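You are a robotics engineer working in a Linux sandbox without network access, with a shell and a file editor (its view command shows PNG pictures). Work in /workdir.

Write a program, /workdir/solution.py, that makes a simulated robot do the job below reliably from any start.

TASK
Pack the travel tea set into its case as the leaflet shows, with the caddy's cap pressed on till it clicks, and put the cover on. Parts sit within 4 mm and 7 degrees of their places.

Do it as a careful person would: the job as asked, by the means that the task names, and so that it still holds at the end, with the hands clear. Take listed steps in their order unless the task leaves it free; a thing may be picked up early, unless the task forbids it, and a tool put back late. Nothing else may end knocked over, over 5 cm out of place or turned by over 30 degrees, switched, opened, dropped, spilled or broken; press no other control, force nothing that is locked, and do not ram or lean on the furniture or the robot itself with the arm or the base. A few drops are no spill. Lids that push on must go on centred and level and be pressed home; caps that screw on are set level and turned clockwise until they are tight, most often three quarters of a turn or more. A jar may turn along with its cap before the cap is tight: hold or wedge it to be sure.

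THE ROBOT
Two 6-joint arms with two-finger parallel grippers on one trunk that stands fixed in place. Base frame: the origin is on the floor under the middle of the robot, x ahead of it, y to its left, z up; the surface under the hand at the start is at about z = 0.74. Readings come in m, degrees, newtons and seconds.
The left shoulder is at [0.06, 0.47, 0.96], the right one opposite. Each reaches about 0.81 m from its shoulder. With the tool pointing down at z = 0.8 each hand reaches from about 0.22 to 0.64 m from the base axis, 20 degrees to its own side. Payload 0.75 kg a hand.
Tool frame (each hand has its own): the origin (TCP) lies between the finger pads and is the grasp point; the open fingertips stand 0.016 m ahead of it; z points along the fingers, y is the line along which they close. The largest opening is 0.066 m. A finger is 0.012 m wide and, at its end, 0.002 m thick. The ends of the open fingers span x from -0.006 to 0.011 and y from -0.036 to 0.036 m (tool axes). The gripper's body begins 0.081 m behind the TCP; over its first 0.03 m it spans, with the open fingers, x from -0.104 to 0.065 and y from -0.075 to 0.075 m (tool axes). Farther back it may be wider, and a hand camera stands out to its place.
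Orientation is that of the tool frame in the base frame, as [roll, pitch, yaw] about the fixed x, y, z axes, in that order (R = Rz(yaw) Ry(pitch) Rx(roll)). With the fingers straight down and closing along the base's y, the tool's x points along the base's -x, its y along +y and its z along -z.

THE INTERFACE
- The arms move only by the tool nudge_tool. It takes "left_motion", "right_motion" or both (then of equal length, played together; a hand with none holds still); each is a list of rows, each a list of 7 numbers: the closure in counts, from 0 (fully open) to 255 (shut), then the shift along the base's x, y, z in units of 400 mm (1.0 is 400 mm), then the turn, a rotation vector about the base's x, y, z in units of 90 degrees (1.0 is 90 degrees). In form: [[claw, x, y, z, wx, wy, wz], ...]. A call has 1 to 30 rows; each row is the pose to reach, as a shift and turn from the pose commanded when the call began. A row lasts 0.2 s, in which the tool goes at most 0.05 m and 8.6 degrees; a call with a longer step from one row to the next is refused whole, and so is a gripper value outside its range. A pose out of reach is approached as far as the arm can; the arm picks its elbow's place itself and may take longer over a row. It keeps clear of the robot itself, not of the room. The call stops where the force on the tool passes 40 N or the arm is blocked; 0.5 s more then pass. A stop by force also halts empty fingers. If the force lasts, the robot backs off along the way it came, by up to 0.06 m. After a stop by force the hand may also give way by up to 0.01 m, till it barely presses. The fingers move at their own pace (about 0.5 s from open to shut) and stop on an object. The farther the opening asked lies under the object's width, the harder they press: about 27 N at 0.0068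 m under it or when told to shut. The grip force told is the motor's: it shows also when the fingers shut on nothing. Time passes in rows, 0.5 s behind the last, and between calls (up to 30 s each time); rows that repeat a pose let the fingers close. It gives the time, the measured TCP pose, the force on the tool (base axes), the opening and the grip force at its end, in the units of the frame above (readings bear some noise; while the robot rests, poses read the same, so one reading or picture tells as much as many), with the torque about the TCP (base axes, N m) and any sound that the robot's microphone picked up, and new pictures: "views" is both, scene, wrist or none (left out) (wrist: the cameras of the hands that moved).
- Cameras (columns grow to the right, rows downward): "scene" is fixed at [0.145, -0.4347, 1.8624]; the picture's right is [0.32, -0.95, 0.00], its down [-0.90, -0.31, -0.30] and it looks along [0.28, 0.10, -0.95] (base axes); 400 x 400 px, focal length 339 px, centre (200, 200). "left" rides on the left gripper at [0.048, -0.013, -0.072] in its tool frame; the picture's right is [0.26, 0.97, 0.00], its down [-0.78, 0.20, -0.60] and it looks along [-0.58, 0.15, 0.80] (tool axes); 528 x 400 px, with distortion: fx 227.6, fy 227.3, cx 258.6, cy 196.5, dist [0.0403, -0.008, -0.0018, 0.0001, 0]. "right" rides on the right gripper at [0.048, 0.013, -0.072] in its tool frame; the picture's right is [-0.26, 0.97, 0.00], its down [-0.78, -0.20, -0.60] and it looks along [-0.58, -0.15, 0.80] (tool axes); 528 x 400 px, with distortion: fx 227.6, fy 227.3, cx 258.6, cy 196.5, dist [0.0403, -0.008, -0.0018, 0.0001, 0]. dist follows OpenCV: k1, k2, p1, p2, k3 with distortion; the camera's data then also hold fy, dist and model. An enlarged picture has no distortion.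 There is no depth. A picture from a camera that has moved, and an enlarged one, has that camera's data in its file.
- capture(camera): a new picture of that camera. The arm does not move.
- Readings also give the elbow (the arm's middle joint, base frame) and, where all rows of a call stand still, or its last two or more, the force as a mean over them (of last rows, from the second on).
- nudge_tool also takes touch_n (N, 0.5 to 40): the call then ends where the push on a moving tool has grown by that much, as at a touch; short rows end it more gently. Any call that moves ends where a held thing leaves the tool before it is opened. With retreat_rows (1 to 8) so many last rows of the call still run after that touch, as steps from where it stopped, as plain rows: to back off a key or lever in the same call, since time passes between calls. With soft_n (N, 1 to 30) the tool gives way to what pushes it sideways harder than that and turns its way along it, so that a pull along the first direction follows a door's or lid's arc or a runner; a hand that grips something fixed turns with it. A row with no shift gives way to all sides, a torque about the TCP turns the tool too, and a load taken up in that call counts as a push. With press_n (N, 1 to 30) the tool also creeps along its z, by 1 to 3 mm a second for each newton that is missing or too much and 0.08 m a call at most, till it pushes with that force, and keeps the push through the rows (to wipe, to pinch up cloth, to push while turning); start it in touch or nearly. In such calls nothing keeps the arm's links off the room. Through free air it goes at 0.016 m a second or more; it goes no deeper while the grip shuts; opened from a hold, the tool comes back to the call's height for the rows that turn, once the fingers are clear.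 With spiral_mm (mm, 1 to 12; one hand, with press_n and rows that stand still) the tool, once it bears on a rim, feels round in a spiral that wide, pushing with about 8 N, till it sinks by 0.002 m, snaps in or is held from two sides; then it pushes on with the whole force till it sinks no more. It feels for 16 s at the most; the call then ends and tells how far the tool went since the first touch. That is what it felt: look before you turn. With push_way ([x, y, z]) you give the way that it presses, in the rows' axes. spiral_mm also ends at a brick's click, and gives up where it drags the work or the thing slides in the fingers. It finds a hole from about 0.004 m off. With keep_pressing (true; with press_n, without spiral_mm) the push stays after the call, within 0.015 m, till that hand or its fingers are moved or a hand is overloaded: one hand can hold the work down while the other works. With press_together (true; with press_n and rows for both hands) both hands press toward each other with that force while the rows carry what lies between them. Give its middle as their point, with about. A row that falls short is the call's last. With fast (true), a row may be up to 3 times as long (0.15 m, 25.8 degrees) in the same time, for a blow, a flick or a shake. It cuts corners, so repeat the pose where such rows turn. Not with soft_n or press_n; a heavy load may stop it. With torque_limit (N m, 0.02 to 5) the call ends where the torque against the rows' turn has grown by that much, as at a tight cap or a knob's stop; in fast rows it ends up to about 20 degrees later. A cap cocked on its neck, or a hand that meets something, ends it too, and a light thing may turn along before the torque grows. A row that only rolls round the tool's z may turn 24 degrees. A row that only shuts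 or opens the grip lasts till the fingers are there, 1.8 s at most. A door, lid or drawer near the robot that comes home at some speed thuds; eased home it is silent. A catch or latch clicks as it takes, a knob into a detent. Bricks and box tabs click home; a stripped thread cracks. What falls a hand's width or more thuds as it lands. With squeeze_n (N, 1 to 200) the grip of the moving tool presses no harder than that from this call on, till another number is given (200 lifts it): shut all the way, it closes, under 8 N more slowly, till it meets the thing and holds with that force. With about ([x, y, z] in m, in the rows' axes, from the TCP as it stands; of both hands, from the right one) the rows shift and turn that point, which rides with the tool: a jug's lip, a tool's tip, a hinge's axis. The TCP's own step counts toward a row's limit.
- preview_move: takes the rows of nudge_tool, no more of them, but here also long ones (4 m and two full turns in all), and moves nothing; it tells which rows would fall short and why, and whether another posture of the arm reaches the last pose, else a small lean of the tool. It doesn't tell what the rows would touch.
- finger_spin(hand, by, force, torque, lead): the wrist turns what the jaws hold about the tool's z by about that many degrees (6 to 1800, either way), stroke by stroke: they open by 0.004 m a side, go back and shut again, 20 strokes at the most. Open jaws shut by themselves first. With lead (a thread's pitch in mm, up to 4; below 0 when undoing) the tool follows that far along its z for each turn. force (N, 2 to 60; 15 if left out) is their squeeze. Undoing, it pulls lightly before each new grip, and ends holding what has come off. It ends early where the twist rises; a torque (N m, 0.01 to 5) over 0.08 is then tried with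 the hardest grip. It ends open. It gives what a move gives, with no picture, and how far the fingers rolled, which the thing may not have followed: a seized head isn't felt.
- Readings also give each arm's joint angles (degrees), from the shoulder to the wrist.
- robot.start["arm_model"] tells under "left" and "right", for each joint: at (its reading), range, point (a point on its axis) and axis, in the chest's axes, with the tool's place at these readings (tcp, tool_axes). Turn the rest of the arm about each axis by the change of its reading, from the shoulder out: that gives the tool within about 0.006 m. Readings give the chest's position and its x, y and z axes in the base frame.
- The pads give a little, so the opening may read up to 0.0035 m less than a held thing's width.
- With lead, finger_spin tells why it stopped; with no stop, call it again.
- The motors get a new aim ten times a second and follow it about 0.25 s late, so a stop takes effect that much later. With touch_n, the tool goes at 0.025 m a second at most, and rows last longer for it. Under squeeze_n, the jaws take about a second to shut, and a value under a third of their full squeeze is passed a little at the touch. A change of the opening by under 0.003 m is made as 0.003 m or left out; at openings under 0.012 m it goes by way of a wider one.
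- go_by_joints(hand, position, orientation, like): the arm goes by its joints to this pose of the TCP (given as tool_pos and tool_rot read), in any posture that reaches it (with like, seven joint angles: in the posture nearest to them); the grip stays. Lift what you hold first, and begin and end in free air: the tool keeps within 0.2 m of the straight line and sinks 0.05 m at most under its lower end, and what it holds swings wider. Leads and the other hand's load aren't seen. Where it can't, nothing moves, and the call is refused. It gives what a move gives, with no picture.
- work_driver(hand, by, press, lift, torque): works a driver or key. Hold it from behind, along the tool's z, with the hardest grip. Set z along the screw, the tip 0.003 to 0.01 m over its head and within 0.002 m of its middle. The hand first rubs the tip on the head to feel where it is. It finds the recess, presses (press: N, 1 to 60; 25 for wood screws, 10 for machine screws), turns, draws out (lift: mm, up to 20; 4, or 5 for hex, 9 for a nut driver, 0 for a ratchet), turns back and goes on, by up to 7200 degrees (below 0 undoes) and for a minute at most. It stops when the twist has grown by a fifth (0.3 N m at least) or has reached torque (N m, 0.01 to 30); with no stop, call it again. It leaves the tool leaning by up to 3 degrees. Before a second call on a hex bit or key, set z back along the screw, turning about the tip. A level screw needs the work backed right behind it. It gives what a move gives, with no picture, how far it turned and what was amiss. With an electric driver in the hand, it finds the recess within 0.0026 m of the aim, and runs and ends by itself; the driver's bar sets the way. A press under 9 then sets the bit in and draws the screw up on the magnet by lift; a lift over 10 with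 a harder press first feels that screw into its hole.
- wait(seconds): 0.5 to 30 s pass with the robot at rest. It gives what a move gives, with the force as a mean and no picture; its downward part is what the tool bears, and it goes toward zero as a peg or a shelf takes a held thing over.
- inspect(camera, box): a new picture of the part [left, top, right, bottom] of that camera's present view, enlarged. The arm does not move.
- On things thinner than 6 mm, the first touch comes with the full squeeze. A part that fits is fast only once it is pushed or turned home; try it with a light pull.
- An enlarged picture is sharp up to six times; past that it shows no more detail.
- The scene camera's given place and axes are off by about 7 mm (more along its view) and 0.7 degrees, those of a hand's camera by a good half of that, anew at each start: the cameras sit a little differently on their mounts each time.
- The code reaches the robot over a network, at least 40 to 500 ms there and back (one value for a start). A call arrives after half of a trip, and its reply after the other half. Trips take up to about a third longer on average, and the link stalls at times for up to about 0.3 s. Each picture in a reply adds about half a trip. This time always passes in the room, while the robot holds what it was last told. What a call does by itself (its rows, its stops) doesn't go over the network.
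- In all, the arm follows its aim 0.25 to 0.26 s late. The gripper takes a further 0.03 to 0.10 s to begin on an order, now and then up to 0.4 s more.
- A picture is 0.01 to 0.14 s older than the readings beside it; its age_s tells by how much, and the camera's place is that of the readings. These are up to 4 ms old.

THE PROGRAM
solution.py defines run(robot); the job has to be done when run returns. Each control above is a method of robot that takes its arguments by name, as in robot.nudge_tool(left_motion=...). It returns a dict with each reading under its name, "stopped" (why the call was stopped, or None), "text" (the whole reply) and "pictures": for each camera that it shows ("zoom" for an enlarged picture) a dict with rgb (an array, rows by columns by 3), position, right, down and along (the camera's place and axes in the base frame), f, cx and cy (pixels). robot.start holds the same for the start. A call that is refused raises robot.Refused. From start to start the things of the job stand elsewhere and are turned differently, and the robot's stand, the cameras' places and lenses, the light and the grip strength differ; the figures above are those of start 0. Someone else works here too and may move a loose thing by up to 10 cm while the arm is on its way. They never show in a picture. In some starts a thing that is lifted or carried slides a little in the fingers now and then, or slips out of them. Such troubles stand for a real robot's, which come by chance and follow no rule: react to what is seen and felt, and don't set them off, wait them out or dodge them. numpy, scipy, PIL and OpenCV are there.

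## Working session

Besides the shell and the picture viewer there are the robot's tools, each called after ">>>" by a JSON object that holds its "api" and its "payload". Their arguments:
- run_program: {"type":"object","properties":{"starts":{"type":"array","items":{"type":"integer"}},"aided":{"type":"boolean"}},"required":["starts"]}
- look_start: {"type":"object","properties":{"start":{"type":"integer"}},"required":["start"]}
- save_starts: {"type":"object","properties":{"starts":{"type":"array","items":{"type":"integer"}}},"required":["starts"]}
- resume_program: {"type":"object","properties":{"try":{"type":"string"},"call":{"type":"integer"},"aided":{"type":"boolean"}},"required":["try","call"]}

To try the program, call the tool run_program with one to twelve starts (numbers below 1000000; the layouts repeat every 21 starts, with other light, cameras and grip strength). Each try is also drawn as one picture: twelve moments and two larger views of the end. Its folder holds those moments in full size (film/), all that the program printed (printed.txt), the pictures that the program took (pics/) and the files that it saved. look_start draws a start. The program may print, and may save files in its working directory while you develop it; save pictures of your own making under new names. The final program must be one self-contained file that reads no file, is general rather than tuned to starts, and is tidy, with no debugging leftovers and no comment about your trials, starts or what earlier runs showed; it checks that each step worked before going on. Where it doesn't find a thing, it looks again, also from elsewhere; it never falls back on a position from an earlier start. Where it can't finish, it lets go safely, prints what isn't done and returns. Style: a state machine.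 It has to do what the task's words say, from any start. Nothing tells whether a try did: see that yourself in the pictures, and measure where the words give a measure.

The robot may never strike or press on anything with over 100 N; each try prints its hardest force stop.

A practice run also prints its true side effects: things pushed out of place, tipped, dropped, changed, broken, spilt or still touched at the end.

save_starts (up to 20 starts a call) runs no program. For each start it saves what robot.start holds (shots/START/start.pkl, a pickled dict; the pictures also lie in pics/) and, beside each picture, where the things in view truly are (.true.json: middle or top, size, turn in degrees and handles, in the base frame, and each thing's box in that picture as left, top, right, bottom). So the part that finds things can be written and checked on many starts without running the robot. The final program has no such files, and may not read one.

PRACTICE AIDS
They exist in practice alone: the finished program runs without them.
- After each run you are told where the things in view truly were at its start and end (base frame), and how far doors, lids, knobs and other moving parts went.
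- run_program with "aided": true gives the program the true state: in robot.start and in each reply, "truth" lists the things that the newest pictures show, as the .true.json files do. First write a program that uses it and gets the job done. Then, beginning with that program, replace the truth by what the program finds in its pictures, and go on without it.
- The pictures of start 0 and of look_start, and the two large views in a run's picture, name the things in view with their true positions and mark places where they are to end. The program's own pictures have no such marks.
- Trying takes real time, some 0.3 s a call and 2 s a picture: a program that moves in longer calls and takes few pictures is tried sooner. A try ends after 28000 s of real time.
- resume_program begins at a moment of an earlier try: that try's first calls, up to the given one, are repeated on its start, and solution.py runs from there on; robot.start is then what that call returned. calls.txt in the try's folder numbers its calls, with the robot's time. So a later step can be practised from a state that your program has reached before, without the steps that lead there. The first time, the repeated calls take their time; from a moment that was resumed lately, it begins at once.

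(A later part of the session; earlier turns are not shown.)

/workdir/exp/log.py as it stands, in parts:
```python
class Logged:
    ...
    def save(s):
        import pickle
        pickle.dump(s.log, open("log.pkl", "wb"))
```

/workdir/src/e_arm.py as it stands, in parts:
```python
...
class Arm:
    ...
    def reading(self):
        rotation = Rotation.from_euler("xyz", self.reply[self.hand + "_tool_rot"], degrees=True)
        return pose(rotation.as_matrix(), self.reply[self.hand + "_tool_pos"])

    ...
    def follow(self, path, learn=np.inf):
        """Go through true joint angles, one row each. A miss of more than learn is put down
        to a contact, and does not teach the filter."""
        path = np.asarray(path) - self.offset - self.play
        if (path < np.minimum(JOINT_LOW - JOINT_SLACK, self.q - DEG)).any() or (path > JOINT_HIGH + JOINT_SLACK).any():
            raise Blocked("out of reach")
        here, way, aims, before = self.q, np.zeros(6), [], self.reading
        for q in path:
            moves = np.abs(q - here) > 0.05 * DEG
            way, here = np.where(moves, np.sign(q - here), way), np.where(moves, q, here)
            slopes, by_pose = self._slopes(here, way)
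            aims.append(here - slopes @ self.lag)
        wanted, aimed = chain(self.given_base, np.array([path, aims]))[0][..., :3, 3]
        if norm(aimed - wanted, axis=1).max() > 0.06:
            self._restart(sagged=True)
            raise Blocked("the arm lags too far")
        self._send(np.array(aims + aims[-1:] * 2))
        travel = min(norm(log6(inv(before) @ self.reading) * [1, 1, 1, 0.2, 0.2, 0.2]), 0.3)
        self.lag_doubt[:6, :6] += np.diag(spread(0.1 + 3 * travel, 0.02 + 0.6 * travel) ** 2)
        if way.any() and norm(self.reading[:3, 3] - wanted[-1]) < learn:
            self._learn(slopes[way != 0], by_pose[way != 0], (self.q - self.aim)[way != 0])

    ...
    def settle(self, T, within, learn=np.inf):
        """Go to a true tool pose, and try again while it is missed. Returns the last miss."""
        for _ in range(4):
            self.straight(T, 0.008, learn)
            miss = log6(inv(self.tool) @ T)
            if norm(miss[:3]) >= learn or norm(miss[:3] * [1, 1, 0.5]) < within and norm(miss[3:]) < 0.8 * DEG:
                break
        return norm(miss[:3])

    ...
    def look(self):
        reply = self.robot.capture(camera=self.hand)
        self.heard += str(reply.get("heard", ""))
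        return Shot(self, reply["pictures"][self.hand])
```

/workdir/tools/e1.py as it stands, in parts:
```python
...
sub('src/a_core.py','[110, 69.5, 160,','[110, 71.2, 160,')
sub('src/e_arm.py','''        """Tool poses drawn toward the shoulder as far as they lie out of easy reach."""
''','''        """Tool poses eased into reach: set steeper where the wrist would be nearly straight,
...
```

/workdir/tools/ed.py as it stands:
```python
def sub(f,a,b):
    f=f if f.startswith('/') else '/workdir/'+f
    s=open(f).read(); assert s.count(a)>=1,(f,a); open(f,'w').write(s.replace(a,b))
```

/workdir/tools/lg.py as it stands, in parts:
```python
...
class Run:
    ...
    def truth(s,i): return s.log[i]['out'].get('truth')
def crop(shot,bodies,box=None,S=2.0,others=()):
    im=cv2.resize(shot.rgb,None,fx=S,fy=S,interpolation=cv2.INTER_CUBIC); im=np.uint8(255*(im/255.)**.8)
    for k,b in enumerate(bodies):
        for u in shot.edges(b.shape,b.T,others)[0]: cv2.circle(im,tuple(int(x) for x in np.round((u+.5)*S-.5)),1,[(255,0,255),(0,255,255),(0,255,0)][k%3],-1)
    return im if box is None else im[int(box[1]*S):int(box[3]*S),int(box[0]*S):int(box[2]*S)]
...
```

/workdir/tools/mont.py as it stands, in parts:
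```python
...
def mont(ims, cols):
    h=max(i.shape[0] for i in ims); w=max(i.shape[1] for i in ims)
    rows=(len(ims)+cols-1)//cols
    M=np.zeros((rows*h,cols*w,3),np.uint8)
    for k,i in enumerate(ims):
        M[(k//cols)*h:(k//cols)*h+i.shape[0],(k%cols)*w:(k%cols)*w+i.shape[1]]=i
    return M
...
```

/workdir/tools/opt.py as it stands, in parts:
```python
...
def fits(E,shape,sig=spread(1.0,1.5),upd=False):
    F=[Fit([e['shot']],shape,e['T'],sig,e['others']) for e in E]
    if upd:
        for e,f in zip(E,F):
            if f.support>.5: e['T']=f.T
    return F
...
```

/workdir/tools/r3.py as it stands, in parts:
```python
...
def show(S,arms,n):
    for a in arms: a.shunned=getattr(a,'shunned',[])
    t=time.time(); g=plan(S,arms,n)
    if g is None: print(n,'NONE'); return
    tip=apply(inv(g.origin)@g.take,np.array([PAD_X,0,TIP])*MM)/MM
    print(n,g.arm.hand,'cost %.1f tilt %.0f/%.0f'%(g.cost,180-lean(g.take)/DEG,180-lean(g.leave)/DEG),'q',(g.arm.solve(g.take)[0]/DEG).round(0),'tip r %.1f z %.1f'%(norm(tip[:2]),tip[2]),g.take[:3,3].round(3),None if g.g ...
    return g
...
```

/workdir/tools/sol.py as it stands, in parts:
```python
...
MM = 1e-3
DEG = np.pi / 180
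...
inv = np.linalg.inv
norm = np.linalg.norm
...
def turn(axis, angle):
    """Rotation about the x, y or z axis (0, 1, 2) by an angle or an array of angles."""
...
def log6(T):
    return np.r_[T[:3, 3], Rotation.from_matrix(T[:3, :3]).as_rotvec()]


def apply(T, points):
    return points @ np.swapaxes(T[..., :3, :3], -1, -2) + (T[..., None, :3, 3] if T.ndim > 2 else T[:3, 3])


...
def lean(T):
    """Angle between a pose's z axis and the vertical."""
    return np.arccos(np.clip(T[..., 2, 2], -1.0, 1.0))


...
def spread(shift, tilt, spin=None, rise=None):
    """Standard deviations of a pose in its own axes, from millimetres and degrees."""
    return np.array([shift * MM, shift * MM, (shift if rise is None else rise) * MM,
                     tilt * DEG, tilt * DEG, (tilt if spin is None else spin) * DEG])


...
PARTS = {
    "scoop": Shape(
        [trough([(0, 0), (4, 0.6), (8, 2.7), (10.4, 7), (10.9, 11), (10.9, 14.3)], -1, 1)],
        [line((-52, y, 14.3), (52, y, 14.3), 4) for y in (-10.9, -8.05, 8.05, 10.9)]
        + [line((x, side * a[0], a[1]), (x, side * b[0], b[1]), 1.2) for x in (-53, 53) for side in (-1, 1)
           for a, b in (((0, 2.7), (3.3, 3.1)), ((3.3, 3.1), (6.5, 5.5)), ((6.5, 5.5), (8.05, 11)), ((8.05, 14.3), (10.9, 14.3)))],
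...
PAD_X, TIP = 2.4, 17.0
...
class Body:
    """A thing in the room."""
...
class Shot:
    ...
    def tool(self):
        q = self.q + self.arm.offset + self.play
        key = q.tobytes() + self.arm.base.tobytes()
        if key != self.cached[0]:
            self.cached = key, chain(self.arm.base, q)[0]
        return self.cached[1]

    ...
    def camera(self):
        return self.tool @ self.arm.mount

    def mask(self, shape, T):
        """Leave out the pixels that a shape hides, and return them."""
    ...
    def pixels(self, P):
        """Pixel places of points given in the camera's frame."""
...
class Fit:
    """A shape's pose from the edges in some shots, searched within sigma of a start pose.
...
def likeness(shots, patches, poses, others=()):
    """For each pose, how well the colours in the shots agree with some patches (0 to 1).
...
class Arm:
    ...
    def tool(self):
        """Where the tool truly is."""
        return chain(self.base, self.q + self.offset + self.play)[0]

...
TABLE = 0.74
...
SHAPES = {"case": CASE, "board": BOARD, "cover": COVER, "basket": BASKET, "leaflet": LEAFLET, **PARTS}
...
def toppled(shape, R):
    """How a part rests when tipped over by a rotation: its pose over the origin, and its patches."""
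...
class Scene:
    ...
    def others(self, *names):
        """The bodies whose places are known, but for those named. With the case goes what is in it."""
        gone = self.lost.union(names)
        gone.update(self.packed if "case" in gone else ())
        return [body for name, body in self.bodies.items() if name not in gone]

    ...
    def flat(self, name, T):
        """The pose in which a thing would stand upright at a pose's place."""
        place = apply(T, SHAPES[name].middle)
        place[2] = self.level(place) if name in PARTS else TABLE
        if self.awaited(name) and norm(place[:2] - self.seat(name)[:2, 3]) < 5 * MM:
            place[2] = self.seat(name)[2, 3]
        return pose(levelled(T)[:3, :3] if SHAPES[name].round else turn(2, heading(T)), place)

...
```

```bash
cd /workdir/tools && python - <<'EOF'
from ed import sub
sub('src/e_arm.py','''        """Go through true joint angles, one row each. A miss of more than learn is put down
        to a contact, and does not teach the filter."""''','''        """Go through true joint angles, one row each. An end that is too high by learn or more
        is put down to a contact, and does not teach the filter."""''')
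sub('src/e_arm.py','if way.any() and norm(self.reading[:3, 3] - wanted[-1]) < learn:','if way.any() and max(self.reading[2, 3] - wanted[-1, 2], 0) < learn:')
sub('src/e_arm.py','''            miss = log6(inv(self.tool) @ T)
            if norm(miss[:3]) >= learn or norm(miss[:3] * [1, 1, 0.5]) < within and norm(miss[3:]) < 0.8 * DEG:
''','''            miss = log6(inv(self.tool) @ T)
            if (self.tool - T)[2, 3] >= learn or norm(miss[:3] * [1, 1, 0.5]) < within and norm(miss[3:]) < 0.8 * DEG:
''')
EOF
cat > r5.py <<'EOF'
from lg import *
def rolls(run,i,show=None):
    R=Run(run) if isinstance(run,str) else run
    job,focus,shot=R.look(i); S=job.scene; sh=SHAPES['scoop']; flat=S.flat('scoop',S.bodies['scoop'].T); oth=S.others('scoop')
    t=[t for t in R.truth(i) if 'scoop' in t['name']][0]; o='%s %d truth tilt %s |'%(R.dir[-9:],i,t['tilt']); fits=[]
    for roll in (0,-20,20,-42,42):
        rest,_=toppled(sh,turn(0,roll*DEG)); f=Fit([shot],sh,flat@rest,spread(3,3,3,rise=3),oth); fits.append(f)
        o+=' %d: %.2f (%.0f,%.1f,z%.1f)'%(roll,f.support,np.arcsin(f.T[2,1])/DEG,np.arcsin(f.T[2,0])/DEG,(apply(f.T,sh.points)[:,2].min()-TABLE)/MM)
    print(o,flush=True)
    if show is not None:
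        uv=shot.pixels(apply(inv(shot.camera)@flat,sh.points)); box=(*np.maximum(uv.min(0)-15,0),*(uv.max(0)+15))
        show.append(crop(shot,[],box,4.0)); show.append(crop(shot,[Body('',sh,max(fits,key=lambda f:f.support).T)],box,4.0))
if __name__=='__main__':
    for d in sorted(glob.glob('/workdir/runs/020*')):
        R=Run(os.path.basename(d)) if not d.endswith('start1') else None
        for k,v in R.snaps.items():
            if k[0]=='look' and v[0]=='scoop': rolls(R,k[1])
EOF
python r5.py
```

```text
0_start10 45 truth tilt 0 | 0: 0.90 (-0,-1.0,z8.7) -20: 0.86 (-16,-0.8,z9.0) 20: 0.81 (24,-1.6,z7.0) -42: 0.70 (-40,-0.5,z8.8) 42: 0.77 (39,-0.8,z8.7)
0_start10 47 truth tilt 0 | 0: 0.79 (13,-4.3,z-2.4) -20: 0.84 (-16,-1.0,z6.4) 20: 0.60 (25,-5.2,z-4.3) -42: 0.70 (-44,-0.7,z7.0) 42: 0.71 (34,0.9,z9.3)
0_start10 63 truth tilt 0 | 0: 0.83 (1,1.8,z6.5) -20: 0.68 (-20,2.0,z4.6) 20: 0.78 (18,1.3,z7.3) -42: 0.62 (-46,1.9,z3.3) 42: 0.78 (33,-3.1,z10.9)
0_start10 71 truth tilt 0 | 0: 0.89 (0,1.5,z5.8) -20: 0.86 (-14,0.4,z8.2) 20: 0.85 (11,-1.1,z9.4) -42: 0.69 (-36,2.6,z6.8) 42: 0.57 (38,3.2,z2.3)
0_start10 73 truth tilt 0 | 0: 0.89 (-1,0.2,z7.7) -20: 0.86 (-15,-0.5,z8.4) 20: 0.84 (8,-1.5,z8.9) -42: 0.73 (-36,0.6,z6.5) 42: 0.68 (45,-1.5,z7.9)
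0_start10 94 truth tilt 0 | 0: 0.94 (1,1.4,z19.5) -20: 0.88 (-17,-0.2,z22.3) 20: 0.89 (11,-1.0,z22.9) -42: 0.72 (-34,2.2,z17.4) 42: 0.76 (46,2.9,z21.0)
0_start11 45 truth tilt 0 | 0: 0.92 (-1,-0.1,z9.4) -20: 0.87 (-9,-2.0,z10.0) 20: 0.88 (14,-0.9,z9.5) -42: 0.74 (-46,-0.6,z9.1) 42: 0.83 (35,0.6,z7.9)
0_start11 47 truth tilt 0 | 0: 0.90 (0,-0.2,z8.6) -20: 0.71 (-22,1.7,z4.7) 20: 0.86 (14,-0.3,z8.6) -42: 0.75 (-47,2.8,z2.3) 42: 0.77 (37,0.2,z7.5)
0_start11 62 truth tilt 0 | 0: 0.97 (0,0.1,z-0.1) -20: 0.94 (-9,-1.6,z1.0) 20: 0.91 (14,-0.5,z0.9) -42: 0.75 (-41,-1.1,z0.4) 42: 0.75 (34,1.2,z-2.4)
0_start11 70 truth tilt 0 | 0: 0.96 (-1,0.3,z0.4) -20: 0.93 (-9,1.8,z1.5) 20: 0.92 (14,1.2,z1.3) -42: 0.79 (-46,3.1,z0.5) 42: 0.69 (35,2.4,z0.1)
0_start11 72 truth tilt 0 | 0: 0.95 (-1,0.3,z-0.2) -20: 0.92 (-9,1.6,z0.5) 20: 0.89 (15,0.7,z0.2) -42: 0.70 (-47,2.8,z0.2) 42: 0.66 (35,0.5,z-0.6)
0_start11 93 truth tilt 0 | 0: 0.93 (1,1.5,z19.2) -20: 0.90 (-19,2.7,z20.9) 20: 0.76 (25,3.8,z18.7) -42: 0.68 (-36,2.1,z17.8) 42: 0.76 (44,-1.2,z21.8)
0_start12 45 truth tilt 0 | 0: 0.92 (1,-0.8,z8.5) -20: 0.66 (-28,-6.3,z-4.2) 20: 0.79 (24,-1.7,z5.9) -42: 0.72 (-38,-0.4,z9.4) 42: 0.77 (43,0.2,z10.3)
0_start12 47 truth tilt 0 | 0: 0.89 (-1,-0.6,z7.6) -20: 0.83 (-15,-1.3,z6.5) 20: 0.78 (23,-0.5,z7.6) -42: 0.67 (-43,0.1,z9.7) 42: 0.70 (39,0.4,z8.8)
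0_start12 62 truth tilt 0 | 0: 0.96 (-0,-0.3,z-0.7) -20: 0.78 (-23,1.9,z-2.8) 20: 0.87 (18,0.8,z-0.1) -42: 0.75 (-39,-2.2,z0.6) 42: 0.75 (41,-0.5,z1.0)
0_start12 70 truth tilt 0 | 0: 0.95 (-0,0.2,z0.3) -20: 0.91 (-8,1.8,z1.4) 20: 0.92 (15,0.7,z1.1) -42: 0.80 (-42,2.3,z0.1) 42: 0.76 (37,-0.3,z-0.0)
0_start12 72 truth tilt 0 | 0: 0.94 (-1,0.1,z-0.3) -20: 0.76 (-21,-2.6,z-5.5) 20: 0.89 (16,0.3,z0.0) -42: 0.68 (-49,-2.5,z-3.6) 42: 0.71 (37,0.7,z-0.6)
0_start12 94 truth tilt 0 | 0: 0.94 (1,1.3,z19.6) -20: 0.88 (-17,0.5,z21.3) 20: 0.90 (9,-1.5,z22.6) -42: 0.70 (-37,4.0,z18.3) 42: 0.73 (42,-0.7,z21.9)
0_start13 45 truth tilt 0 | 0: 0.58 (-2,-0.0,z9.4) -20: 0.78 (-24,2.9,z3.7) 20: 0.88 (14,0.3,z9.6) -42: 0.77 (-42,1.1,z7.5) 42: 0.73 (39,1.3,z10.0)
0_start13 47 truth tilt 0 | 0: 0.59 (0,1.4,z5.1) -20: 0.75 (-23,1.6,z5.3) 20: 0.59 (20,1.9,z4.1) -42: 0.70 (-40,-0.4,z8.4) 42: 0.56 (45,4.6,z-1.0)
0_start13 62 truth tilt 0 | 0: 0.95 (-0,0.1,z-0.5) -20: 0.92 (-9,-1.7,z0.5) 20: 0.91 (16,-0.6,z0.1) -42: 0.69 (-39,-0.5,z-0.3) 42: 0.80 (35,1.2,z-3.2)
0_start13 78 truth tilt 0 | 0: 0.94 (1,-0.3,z-1.3) -20: 0.92 (-16,-1.1,z-0.6) 20: 0.92 (10,-2.1,z0.0) -42: 0.75 (-35,0.7,z-2.4) 42: 0.73 (36,-1.2,z-1.4)
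0_start13 80 truth tilt 0 | 0: 0.94 (1,0.0,z-0.0) -20: 0.89 (-16,-0.5,z0.4) 20: 0.90 (10,-1.7,z0.9) -42: 0.73 (-35,0.1,z-0.5) 42: 0.72 (36,-1.1,z0.2)
0_start13 101 truth tilt 0 | 0: 0.92 (2,2.3,z18.7) -20: 0.89 (-17,1.0,z21.1) 20: 0.87 (11,-0.6,z23.5) -42: 0.72 (-35,2.5,z17.9) 42: 0.74 (39,3.2,z20.0)
0_start13 106 truth tilt 0 | 0: 0.93 (1,2.6,z18.2) -20: 0.90 (-17,2.4,z22.7) 20: 0.88 (14,-0.8,z24.0) -42: 0.73 (-33,2.3,z18.9) 42: 0.72 (42,0.4,z21.7)
0_start13 108 truth tilt 0 | 0: 0.87 (1,1.6,z19.4) -20: 0.84 (-19,1.4,z23.0) 20: 0.87 (13,-0.9,z23.2) -42: 0.72 (-47,3.2,z18.7) 42: 0.69 (41,2.1,z21.2)
0_start13 131 truth tilt 0 | 0: 0.90 (1,2.7,z18.2) -20: 0.85 (-19,2.1,z22.5) 20: 0.87 (13,-1.3,z23.8) -42: 0.68 (-34,2.2,z19.2) 42: 0.69 (40,0.3,z22.1)
0_start13 136 truth tilt 0 | 0: 0.90 (1,2.9,z18.0) -20: 0.89 (-17,1.9,z23.2) 20: 0.87 (14,1.5,z24.1) -42: 0.69 (-34,0.2,z23.4) 42: 0.71 (42,0.7,z21.3)
0_start13 138 truth tilt 0 | 0: 0.87 (1,2.3,z18.6) -20: 0.84 (-18,1.5,z22.8) 20: 0.87 (15,0.4,z24.9) -42: 0.70 (-34,1.2,z20.6) 42: 0.68 (41,2.2,z20.9)
0_start13 178 truth tilt 0 | 0: 0.92 (1,2.7,z18.9) -20: 0.92 (-17,2.7,z22.1) 20: 0.89 (12,0.3,z24.0) -42: 0.73 (-34,3.2,z19.0) 42: 0.71 (41,3.2,z20.4)
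0_start19 45 truth tilt 18 | 0: 0.88 (-5,3.7,z4.6) -20: 0.90 (-18,3.1,z4.0) 20: 0.70 (14,1.5,z2.3) -42: 0.70 (-41,-0.9,z2.5) 42: 0.73 (52,-2.2,z-2.0)
0_start19 47 truth tilt 18 | 0: 0.89 (-4,4.3,z2.4) -20: 0.91 (-18,3.6,z1.8) 20: 0.79 (15,2.6,z1.4) -42: 0.80 (-43,2.9,z0.8) 42: 0.64 (47,4.8,z6.0)
0_start19 63 truth tilt 20 | 0: 0.86 (3,-3.4,z1.9) -20: 0.70 (-18,-1.9,z-0.1) 20: 0.91 (19,-3.6,z2.0) -42: 0.68 (-56,-0.3,z-0.3) 42: 0.75 (42,-3.8,z1.6)
0_start19 68 truth tilt 20 | 0: 0.86 (4,-0.1,z-0.0) -20: 0.82 (-12,-2.3,z1.2) 20: 0.89 (17,-2.4,z1.3) -42: 0.62 (-38,-0.2,z0.1) 42: 0.82 (36,-2.3,z0.5)
0_start19 70 truth tilt 20 | 0: 0.86 (2,-2.2,z1.0) -20: 0.81 (-9,-3.8,z2.1) 20: 0.92 (19,-3.3,z1.7) -42: 0.51 (-41,-0.4,z-3.2) 42: 0.77 (39,-3.3,z1.1)
0_start19 86 truth tilt 0 | 0: 0.93 (-0,-0.1,z-1.0) -20: 0.88 (-9,-1.6,z0.3) 20: 0.87 (16,-0.5,z-0.4) -42: 0.68 (-39,-1.8,z-0.2) 42: 0.57 (50,4.8,z-12.7)
0_start19 94 truth tilt 0 | 0: 0.96 (-0,0.1,z0.2) -20: 0.93 (-10,-1.4,z1.6) 20: 0.93 (14,-1.4,z1.4) -42: 0.70 (-44,-0.2,z0.5) 42: 0.74 (34,-2.6,z0.7)
0_start19 96 truth tilt 0 | 0: 0.95 (-0,0.1,z0.1) -20: 0.92 (-11,-1.2,z0.8) 20: 0.91 (12,-1.1,z0.7) -42: 0.61 (-47,5.8,z-11.2) 42: 0.63 (44,5.9,z-12.2)
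0_start19 117 truth tilt 0 | 0: 0.91 (-0,2.0,z19.3) -20: 0.91 (-15,1.3,z24.6) 20: 0.91 (16,1.8,z23.6) -42: 0.75 (-32,3.8,z19.8) 42: 0.81 (39,2.0,z19.0)
0_start19 135 truth tilt 0 | 0: 0.94 (1,2.7,z18.3) -20: 0.93 (-19,4.0,z19.8) 20: 0.81 (25,5.8,z16.1) -42: 0.76 (-37,2.8,z17.4) 42: 0.82 (42,-0.2,z22.8)
0_start19 137 truth tilt 0 | 0: 0.92 (3,0.6,z20.4) -20: 0.85 (-21,2.9,z19.6) 20: 0.77 (22,2.6,z16.9) -42: 0.83 (-30,-1.6,z24.5) 42: 0.74 (39,2.4,z20.4)
0_start19 158 truth tilt 0 | 0: 0.92 (1,2.2,z18.9) -20: 0.89 (-17,0.8,z21.6) 20: 0.76 (24,3.6,z15.8) -42: 0.73 (-36,3.0,z16.9) 42: 0.76 (43,1.8,z22.9)
0_start42 42 truth tilt 0 | 0: 0.93 (-1,-0.1,z7.9) -20: 0.88 (-10,2.0,z8.7) 20: 0.89 (16,0.5,z8.9) -42: 0.72 (-53,-2.8,z2.3) 42: 0.77 (36,-0.9,z6.3)
0_start42 44 truth tilt 0 | 0: 0.89 (-1,0.1,z8.1) -20: 0.85 (-9,2.0,z8.8) 20: 0.85 (16,0.3,z8.7) -42: 0.70 (-56,-3.8,z-0.7) 42: 0.78 (37,-0.8,z6.4)
0_start42 65 truth tilt 0 | 0: 0.96 (1,-0.3,z20.5) -20: 0.91 (-16,0.9,z21.9) 20: 0.93 (9,-2.1,z21.3) -42: 0.78 (-45,1.8,z19.7) 42: 0.79 (46,2.1,z22.9)
0_start42 70 truth tilt 0 | 0: 0.94 (1,2.6,z18.7) -20: 0.92 (-16,2.1,z23.3) 20: 0.88 (13,-0.3,z24.2) -42: 0.86 (-40,2.2,z18.9) 42: 0.80 (51,3.1,z21.2)
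0_start42 72 truth tilt 0 | 0: 0.92 (2,1.9,z19.2) -20: 0.86 (-19,2.0,z22.3) 20: 0.88 (13,-1.2,z23.3) -42: 0.74 (-44,0.6,z21.0) 42: 0.71 (49,0.5,z24.5)
0_start42 91 truth tilt 0 | 0: 0.95 (1,1.6,z19.6) -20: 0.89 (-16,0.5,z21.8) 20: 0.90 (11,-1.2,z23.2) -42: 0.75 (-46,2.5,z17.8) 42: 0.77 (46,-1.3,z22.3)
20_start5 45 truth tilt 0 | 0: 0.88 (-1,-0.4,z9.2) -20: 0.84 (-16,-0.8,z12.2) 20: 0.72 (24,-3.3,z4.0) -42: 0.74 (-35,-2.5,z8.3) 42: 0.74 (50,-2.4,z8.1)
20_start5 47 truth tilt 0 | 0: 0.87 (-1,0.4,z8.5) -20: 0.83 (-14,1.1,z8.8) 20: 0.65 (23,-0.9,z5.4) -42: 0.70 (-37,-0.7,z9.2) 42: 0.64 (50,-2.9,z5.0)
20_start5 62 truth tilt 0 | 0: 0.93 (-0,-0.2,z0.4) -20: 0.91 (-9,-1.8,z1.2) 20: 0.89 (16,-0.9,z0.9) -42: 0.71 (-39,-1.8,z0.3) 42: 0.71 (36,-1.6,z0.1)
20_start5 70 truth tilt 0 | 0: 0.95 (1,-0.3,z-0.5) -20: 0.93 (-14,-1.1,z0.8) 20: 0.93 (12,-2.4,z1.1) -42: 0.80 (-34,-1.4,z-0.3) 42: 0.76 (30,-2.6,z-0.0)
20_start5 72 truth tilt 0 | 0: 0.95 (-0,-0.0,z0.1) -20: 0.90 (-15,-1.1,z0.5) 20: 0.90 (11,-1.7,z0.7) -42: 0.83 (-32,0.7,z-1.5) 42: 0.75 (28,-1.4,z0.1)
20_start5 92 truth tilt 0 | 0: 0.91 (2,1.6,z19.7) -20: 0.90 (-18,1.7,z23.3) 20: 0.91 (14,1.0,z24.9) -42: 0.79 (-34,1.4,z20.2) 42: 0.73 (42,0.2,z22.2)
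0_start58 45 truth tilt 42 | 0: 0.84 (5,-1.4,z3.3) -20: 0.55 (-23,6.1,z-5.9) 20: 0.87 (19,-1.2,z2.9) -42: 0.51 (-46,0.7,z-2.4) 42: 0.89 (42,-0.5,z1.2)
0_start58 47 truth tilt 42 | 0: 0.83 (5,-1.4,z1.5) -20: 0.53 (-20,8.2,z-10.8) 20: 0.84 (19,-0.4,z0.9) -42: 0.60 (-46,2.6,z-3.2) 42: 0.89 (42,-0.3,z0.1)
0_start58 63 truth tilt 0 | 0: 0.93 (0,-0.3,z8.1) -20: 0.74 (-16,1.5,z4.9) 20: 0.89 (16,2.4,z3.1) -42: 0.71 (-50,1.9,z-1.0) 42: 0.79 (33,-4.3,z5.3)
0_start58 78 truth tilt 0 | 0: 0.93 (0,1.3,z6.2) -20: 0.89 (-14,0.4,z8.1) 20: 0.87 (11,-1.4,z9.4) -42: 0.80 (-36,2.9,z6.6) 42: 0.66 (43,1.9,z4.6)
0_start58 80 truth tilt 0 | 0: 0.89 (0,0.4,z7.5) -20: 0.85 (-14,0.4,z7.6) 20: 0.76 (22,1.7,z2.4) -42: 0.80 (-36,1.2,z5.6) 42: 0.60 (37,5.3,z-2.8)
0_start58 103 truth tilt 0 | 0: 0.94 (1,1.7,z19.1) -20: 0.90 (-18,3.1,z20.1) 20: 0.74 (26,4.4,z17.7) -42: 0.82 (-46,1.0,z20.3) 42: 0.78 (45,1.4,z23.2)
```

```bash
cd /workdir/tools && cat > r6.py <<'EOF'
from r5 import *
ims=[]
for run,i in (('020_start13',106),('020_start13',178),('020_start19',70),('020_start13',47)):
    rolls(run,i,ims)
print([i.shape for i in ims])
H=max(i.shape[0] for i in ims); 
ims=[cv2.resize(i,None,fx=min(1,700/i.shape[0]),fy=min(1,700/i.shape[0])) for i in ims]
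W=sum(i.shape[1] for i in ims); out=np.zeros((700,W,3),np.uint8); x=0
for i in ims: out[:i.shape[0],x:x+i.shape[1]]=i; x+=i.shape[1]
save('../out/m1.png',out)
EOF
python r6.py
```

```text
0_start13 106 truth tilt 0 | 0: 0.93 (1,2.6,z18.2) -20: 0.90 (-17,2.4,z22.7) 20: 0.88 (14,-0.8,z24.0) -42: 0.73 (-33,2.3,z18.9) 42: 0.72 (42,0.4,z21.7)
0_start13 178 truth tilt 0 | 0: 0.92 (1,2.7,z18.9) -20: 0.92 (-17,2.7,z22.1) 20: 0.89 (12,0.3,z24.0) -42: 0.73 (-34,3.2,z19.0) 42: 0.71 (41,3.2,z20.4)
0_start19 70 truth tilt 20 | 0: 0.86 (2,-2.2,z1.0) -20: 0.81 (-9,-3.8,z2.1) 20: 0.92 (19,-3.3,z1.7) -42: 0.51 (-41,-0.4,z-3.2) 42: 0.77 (39,-3.3,z1.1)
0_start13 47 truth tilt 0 | 0: 0.59 (0,1.4,z5.1) -20: 0.75 (-23,1.6,z5.3) 20: 0.59 (20,1.9,z4.1) -42: 0.70 (-40,-0.4,z8.4) 42: 0.56 (45,4.6,z-1.0)
[(708, 382, 3), (708, 382, 3), (772, 418, 3), (772, 418, 3), (822, 465, 3), (822, 465, 3), (834, 482, 3), (834, 482, 3)]
```

View /workdir/out/m1.png

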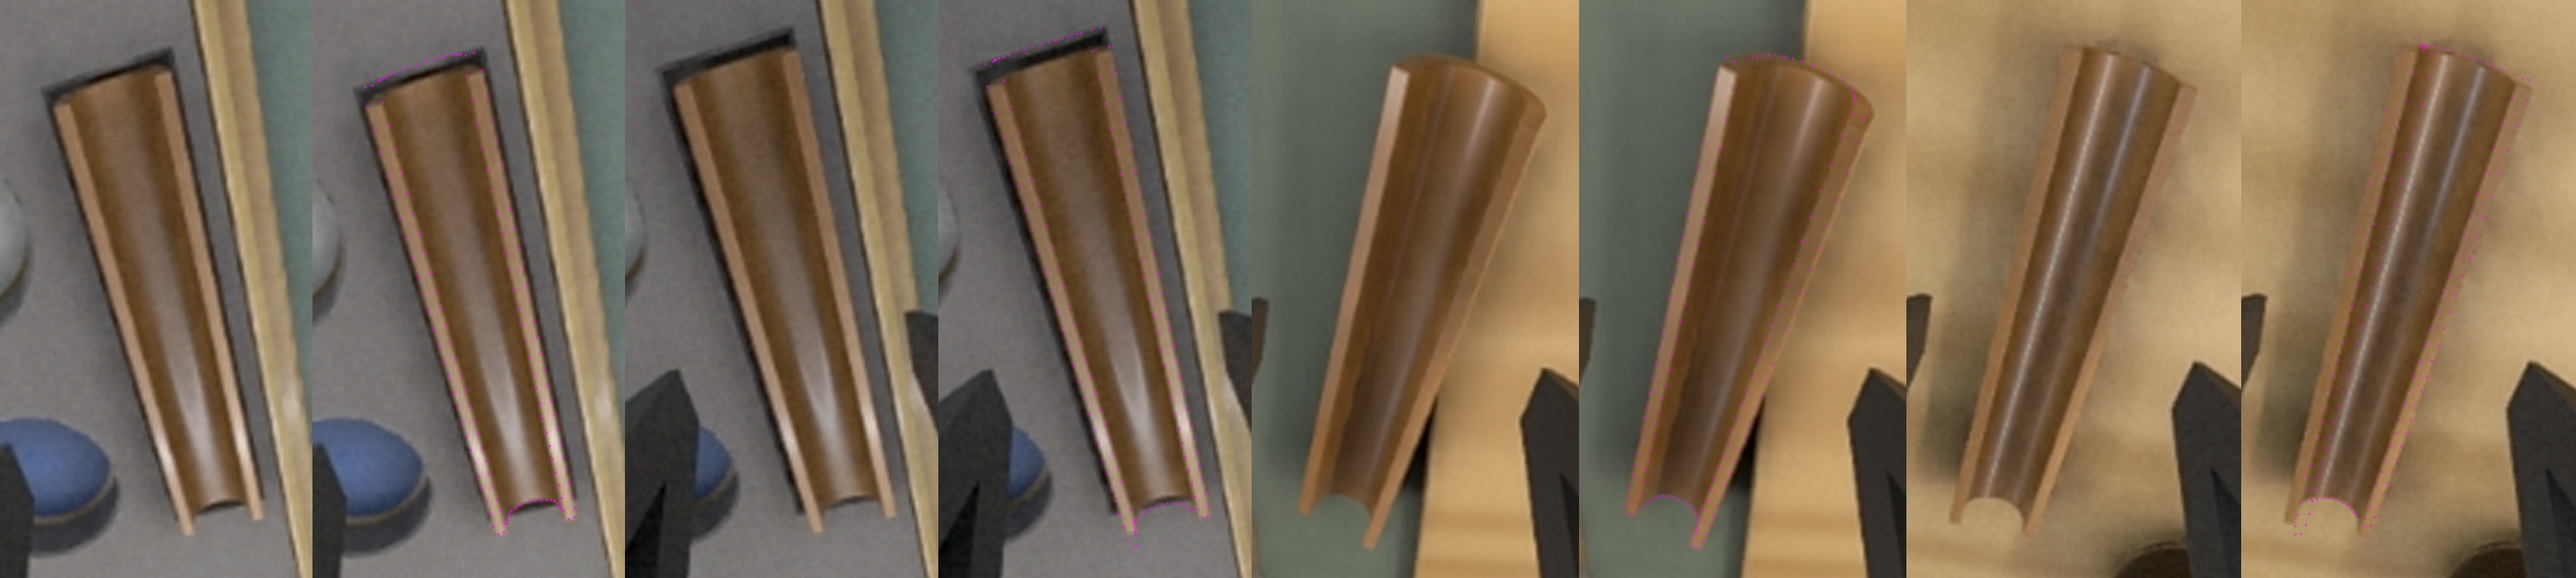

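```bash
cd /workdir/tools && cat > r7.py <<'EOF'
from lg import *
from multiprocessing import Pool
def tr(R,i,name,T):
    c=apply(T,SHAPES[name].middle); ts=[t for t in R.truth(i) if NAMES.get(t['name'])==name or ('cup' in name and t['name']=='tasting cup')]
    return min(ts,key=lambda t:norm(np.array(t['centre'])-c)) if ts else None
def one(d):
    R=Run(os.path.basename(d)); out=[]
    for k,v in R.snaps.items():
        if k[0]=='look' and v[0] in PARTS:
            job,focus,shot=R.look(k[1]); S=job.scene
            if focus in S.packed or focus in S.lost: continue
            b=S.bodies[focus]; oth=S.others(focus); t=tr(R,k[1],focus,b.T)
            A=Fit([shot],b.shape,b.T,spread(2,.8),oth,shot.tool); B=Fit([shot],b.shape,b.T,spread(4,4),oth)
            ang=np.arccos(min(1,B.T[:3,2]@b.T[:3,2]))/DEG
            if t and (B.support>A.support+.025 or abs(lean(b.T)/DEG-t['tilt'])>3.5 or max(A.support,B.support)<.8):
                out.append('%s %d %s body %.0f truth %.0f | A %.2f B %.2f lean %.0f ang %.0f dz %.1f'%(d[-7:],k[1],focus,lean(b.T)/DEG,t['tilt'],A.support,B.support,lean(B.T)/DEG,ang,(apply(B.T,b.shape.middle)-b.middle)[2]/MM))
    return out
if __name__=='__main__':
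    for o in Pool(2).imap(one,sorted(glob.glob('/workdir/runs/020*'))): print('\n'.join(o),flush=True)
EOF
python r7.py
```

```text
start10 45 scoop body 0 truth 0 | A 0.66 B 0.90 lean 1 ang 1 dz 1.4
start10 437 infuser body 0 truth 0 | A 0.75 B 0.76 lean 1 ang 1 dz 0.0
start10 459 infuser body 0 truth 0 | A 0.77 B 0.77 lean 0 ang 1 dz 1.5
start11 250 black cup body 0 truth 0 | A 0.96 B 1.00 lean 1 ang 1 dz -0.3
start11 333 caddy body 1 truth 0 | A 0.80 B 0.83 lean 2 ang 3 dz -1.4
start11 480 cap body 0 truth 0 | A 0.77 B 0.78 lean 1 ang 1 dz -0.4
start11 518 cap body 0 truth 0 | A 0.74 B 0.74 lean 2 ang 2 dz 0.1
start11 529 infuser body 47 truth 0 | A 0.44 B 0.45 lean 44 ang 4 dz 1.3
start11 539 infuser body 0 truth 0 | A 0.77 B 0.78 lean 2 ang 2 dz 1.5
start11 565 infuser body 0 truth 0 | A 0.77 B 0.77 lean 0 ang 1 dz -2.3
start11 572 lid body 1 truth 0 | A 0.87 B 0.91 lean 5 ang 5 dz 1.7
start12 126 white cup body 64 truth 65 | A 0.68 B 0.70 lean 60 ang 4 dz 1.5
start12 134 white cup body 64 truth 65 | A 0.76 B 0.77 lean 61 ang 2 dz 0.8
start12 136 white cup body 64 truth 65 | A 0.79 B 0.79 lean 62 ang 3 dz -0.8
start12 142 white cup body 64 truth 65 | A 0.76 B 0.77 lean 60 ang 4 dz 0.4
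start12 150 white cup body 63 truth 65 | A 0.76 B 0.76 lean 60 ang 4 dz 0.2
start12 166 white cup body 63 truth 65 | A 0.75 B 0.76 lean 60 ang 3 dz 0.0
start12 174 white cup body 63 truth 65 | A 0.72 B 0.72 lean 61 ang 2 dz 0.3
start13 131 scoop body 1 truth 0 | A 0.87 B 0.90 lean 3 ang 2 dz -0.1
start13 138 scoop body 4 truth 0 | A 0.87 B 0.87 lean 3 ang 1 dz -0.1
start13 299 blue cup body 0 truth 0 | A 0.95 B 0.99 lean 2 ang 2 dz -3.6
start13 575 cap body 0 truth 0 | A 0.75 B 0.75 lean 0 ang 0 dz 0.5
start13 613 infuser body 0 truth 0 | A 0.75 B 0.79 lean 1 ang 1 dz -0.2
start13 634 infuser body 0 truth 0 | A 0.65 B 0.76 lean 2 ang 1 dz 1.3
start13 643 lid body 1 truth 0 | A 0.83 B 0.86 lean 2 ang 3 dz -0.1
start19 45 scoop body 0 truth 18 | A 0.83 B 0.89 lean 7 ang 7 dz 8.0
start19 47 scoop body 0 truth 18 | A 0.81 B 0.89 lean 6 ang 6 dz 6.2
start19 63 scoop body 0 truth 20 | A 0.81 B 0.86 lean 4 ang 4 dz 5.2
start19 68 scoop body 0 truth 20 | A 0.84 B 0.87 lean 8 ang 8 dz 0.5
start19 70 scoop body 0 truth 20 | A 0.84 B 0.86 lean 3 ang 3 dz 3.2
start19 250 blue cup body 0 truth 0 | A 0.94 B 0.98 lean 2 ang 2 dz -3.8
start19 297 black cup body 0 truth 0 | A 0.91 B 0.96 lean 1 ang 1 dz 0.6
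start19 498 caddy body 0 truth 0 | A 0.79 B 0.79 lean 2 ang 2 dz 0.4
start19 621 infuser body 24 truth 24 | A 0.79 B 0.83 lean 28 ang 5 dz -0.1
start19 703 lid body 2 truth 0 | A 0.80 B 0.83 lean 7 ang 7 dz 0.8
start42 124 black cup body 0 truth 0 | A 0.92 B 0.96 lean 2 ang 2 dz -0.6
start42 180 blue cup body 0 truth 0 | A 0.89 B 0.96 lean 2 ang 2 dz -2.5
start42 182 blue cup body 0 truth 0 | A 0.90 B 0.95 lean 2 ang 1 dz 0.6
start42 186 blue cup body 0 truth 0 | A 0.89 B 0.97 lean 2 ang 2 dz -3.0
start42 314 pot body 0 truth 0 | A 0.02 B 0.02 lean 0 ang 0 dz 1.0

start58 45 scoop body 31 truth 42 | A 0.74 B 0.88 lean 40 ang 9 dz 2.1
start58 47 scoop body 32 truth 42 | A 0.81 B 0.88 lean 41 ang 9 dz 2.0
start58 529 lid body 0 truth 0 | A 0.86 B 0.93 lean 5 ang 5 dz -2.8
```

```bash
cd /workdir/tools && cat > r8.py <<'EOF'
from r7 import *
ims=[]
for run,i,n in (('020_start19',94,'green cup'),('020_start19',96,'cap'),('020_start19',207,'infuser'),('020_start19',528,'infuser'),('020_start11',366,'infuser'),('020_start13',45,'blue cup'),('020_start58',57,'blue cup'),('020_start58',57,'green cup'),('020_start58',87,'lid')):
    R=Run(run); job,focus,shot=R.look(i); S=job.scene; b=S.bodies[n]; t=tr(R,i,n,b.T)
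    if job.grip is not None: shot.mask(SHAPES[job.name],shot.tool@inv(job.grip))
    f=Fit([shot],b.shape,b.T,spread(2,.8),S.others(n),shot.tool); g=Fit([shot],b.shape,b.T,spread(4,4),S.others(n))
    print(run,i,n,'err',((b.middle-t['centre'])/MM).round(1) if t else None,'tilt %.0f/%s'%(lean(b.T)/DEG,t and t['tilt']),'sup %.2f n %d loose %.2f'%(f.support,f.count,g.support),'like %.2f'%likeness([shot],b.shape.patches[:-1],b.T[None],S.others(n))[0],'dist %.2f'%norm(b.middle-shot.camera[:3,3]))
    c=shot.pixels(apply(inv(shot.camera),b.middle)); x=int(np.clip(c[0]-55,0,418)); y=int(np.clip(c[1]-55,0,290))
    ims.append(crop(shot,[b],(x,y,x+110,y+110),3.0,S.others(n)))
save('../out/m1.png',mont(ims,5))
EOF
python r8.py
```

```text
020_start19 94 green cup err [ 51.5 -41.6   0.1] tilt 0/0 sup 0.12 n 43 loose 0.25 like 0.05 dist 0.18
020_start19 96 cap err [ 2.8 -4.1 -0.5] tilt 0/0 sup 0.36 n 32 loose 0.41 like 0.14 dist 0.23
020_start19 207 infuser err [ 2.7 -4.2  0.2] tilt 0/0 sup 0.17 n 27 loose 0.26 like 0.19 dist 0.26
020_start19 528 infuser err [ 9.9 -1.1  3.3] tilt 40/0 sup 0.41 n 140 loose 0.38 like 0.19 dist 0.15
020_start11 366 infuser err [ 6.  -5.3  2.3] tilt 38/0 sup 0.43 n 44 loose 0.60 like 0.19 dist 0.31
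020_start13 45 blue cup err [-32.  -50.1  -0.6] tilt 0/0 sup 0.07 n 65 loose 0.17 like 0.06 dist 0.18
020_start58 57 blue cup err [ 4.1  0.4 -0.5] tilt 0/0 sup 0.00 n 0 loose 0.00 like 0.25 dist 0.22
020_start58 57 green cup err [ 4.9 -0.5 -0.1] tilt 0/0 sup 0.23 n 36 loose 0.40 like 0.19 dist 0.13
020_start58 87 lid err [ 4.6 -0.2  0. ] tilt 0/0 sup 0.29 n 31 loose 0.33 like 0.06 dist 0.28
```

View /workdir/out/m1.png

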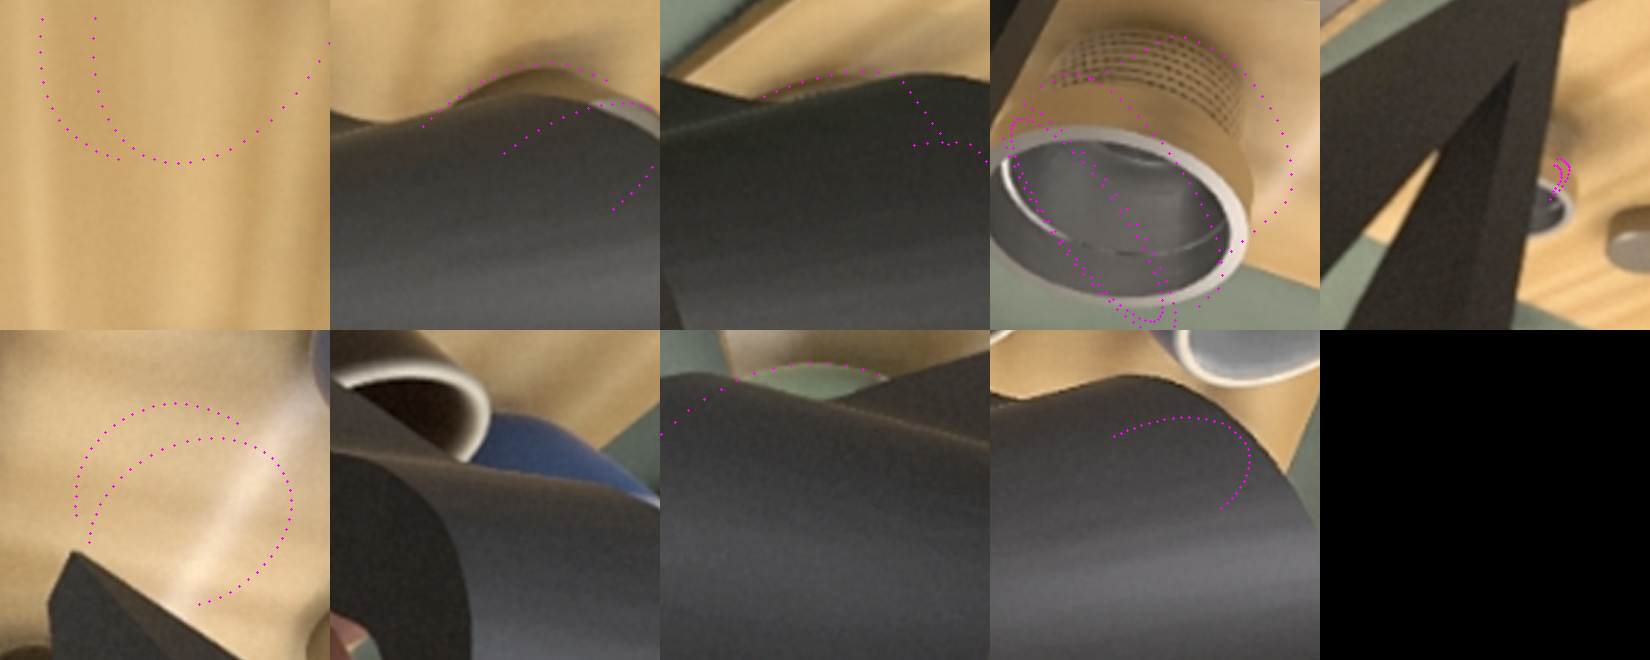

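```bash
cd /workdir/tools && cat > r9.py <<'EOF'
from r7 import *
ims=[]
for run,i in (('020_start19',96),('020_start19',207),('020_start58',57),('020_start58',87),('020_start19',339),('020_start19',217)):
    R=Run(run); job,focus,shot=R.look(i); im=np.uint8(255*(shot.rgb/255.)**.6)
    e=cv2.morphologyEx(shot.open,cv2.MORPH_GRADIENT,np.ones((2,2)))>0; im[e]=(255,0,255); ims.append(im); print(job.arm.hand,job.arm.width)
save('../out/m1.png',mont(ims,3))
EOF
python r9.py
```

```text
right 0.0421
right 0.0451
left 0.0221
right 0.021
left 0.0659
left 0.0656
```

View /workdir/out/m1.png

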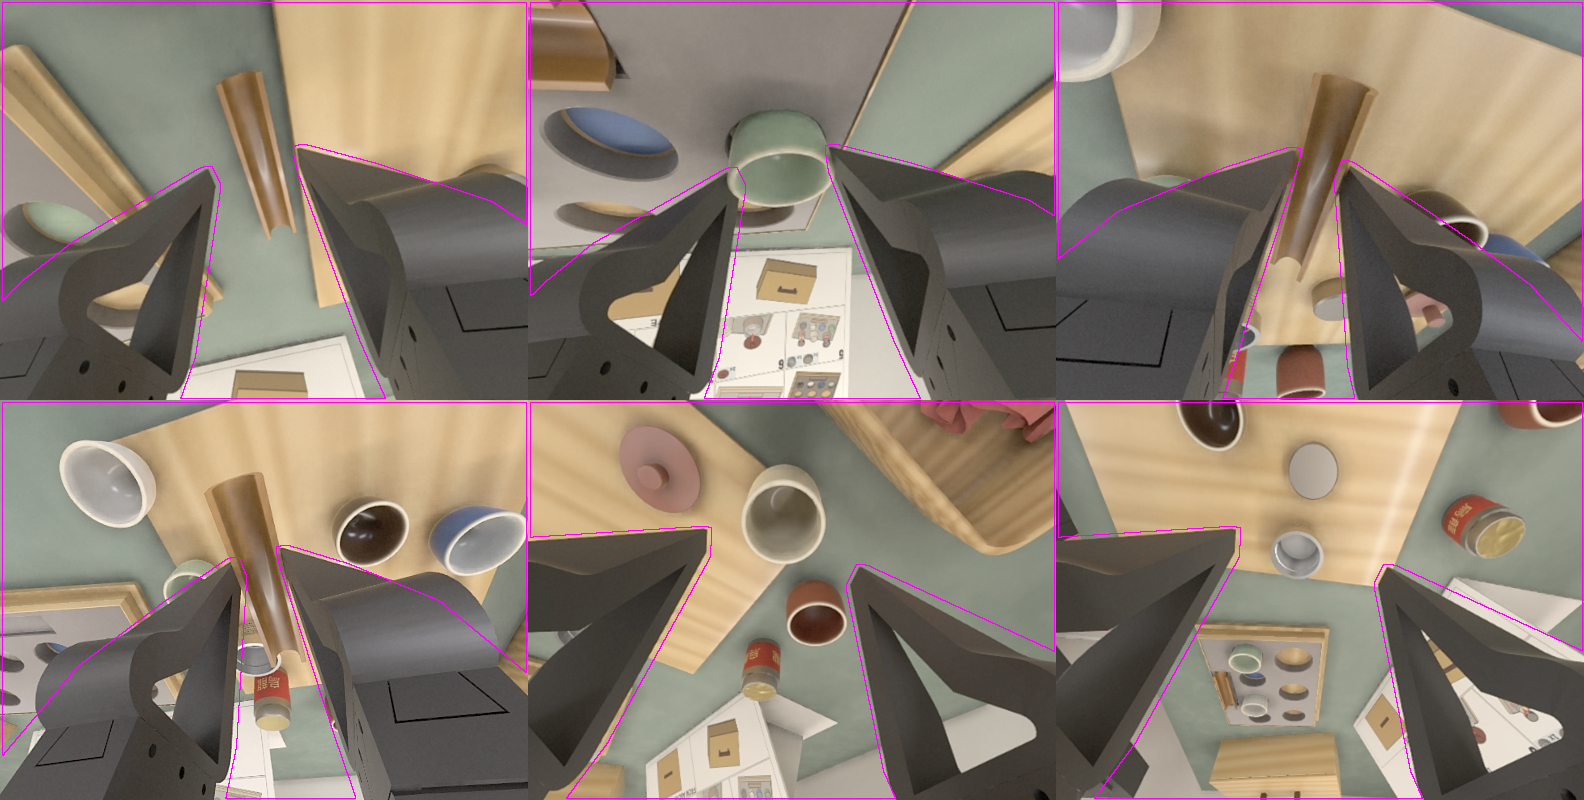

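```bash
cd /workdir/tools && cat > r10.py <<'EOF'
from r7 import *
R=Run('020_start58'); job,focus,shot=R.look(87); w=job.arm.width
# triangulate the flange's outer corner from both fingers (mirror symmetry)
from scipy.optimize import least_squares
C=inv(shot.arm.mount)
def px(p,side,w,shot): return shot.pixels(apply(inv(shot.arm.mount),np.array([PAD_X+p[0],side*(w/MM/2+p[1]),p[2]])*MM))
for x,y,z in ((15,30,-42),(15,36,-42),(20,36,-46),(12,36,-40),(22,36,-55),(18,40,-44)):
    print((x,y,z),px((x,y,z),1,w,shot).round(0),px((x,y,z),-1,w,shot).round(0))
for a,b in (((440,172),(100,241)),((497,245),(36,297)),((468,190),(58,258))):
    r=least_squares(lambda p:np.r_[px(p,1,w,shot)-a,px(p,-1,w,shot)-b],[15,35,-45]); print(r.x.round(1),r.fun.round(1))
EOF
python r10.py
```

```text
(15, 30, -42) [444. 197.] [ 88. 264.]
(15, 36, -42) [480. 191.] [ 66. 268.]
(20, 36, -46) [508. 181.] [ 37. 270.]
(12, 36, -40) [467. 197.] [ 80. 268.]
(22, 36, -55) [578. 207.] [-10. 305.]
(18, 40, -44) [521. 179.] [ 37. 270.]
[ 11.5  37.  -29.8] [ 0.   0.1 -0.  -0.1]
[ 19.4  27.5 -55.6] [-1.3 -8.6  2.  11.7]
[ 20.4  30.3 -45.7] [-0.8 -4.2  1.1  5.6]
```

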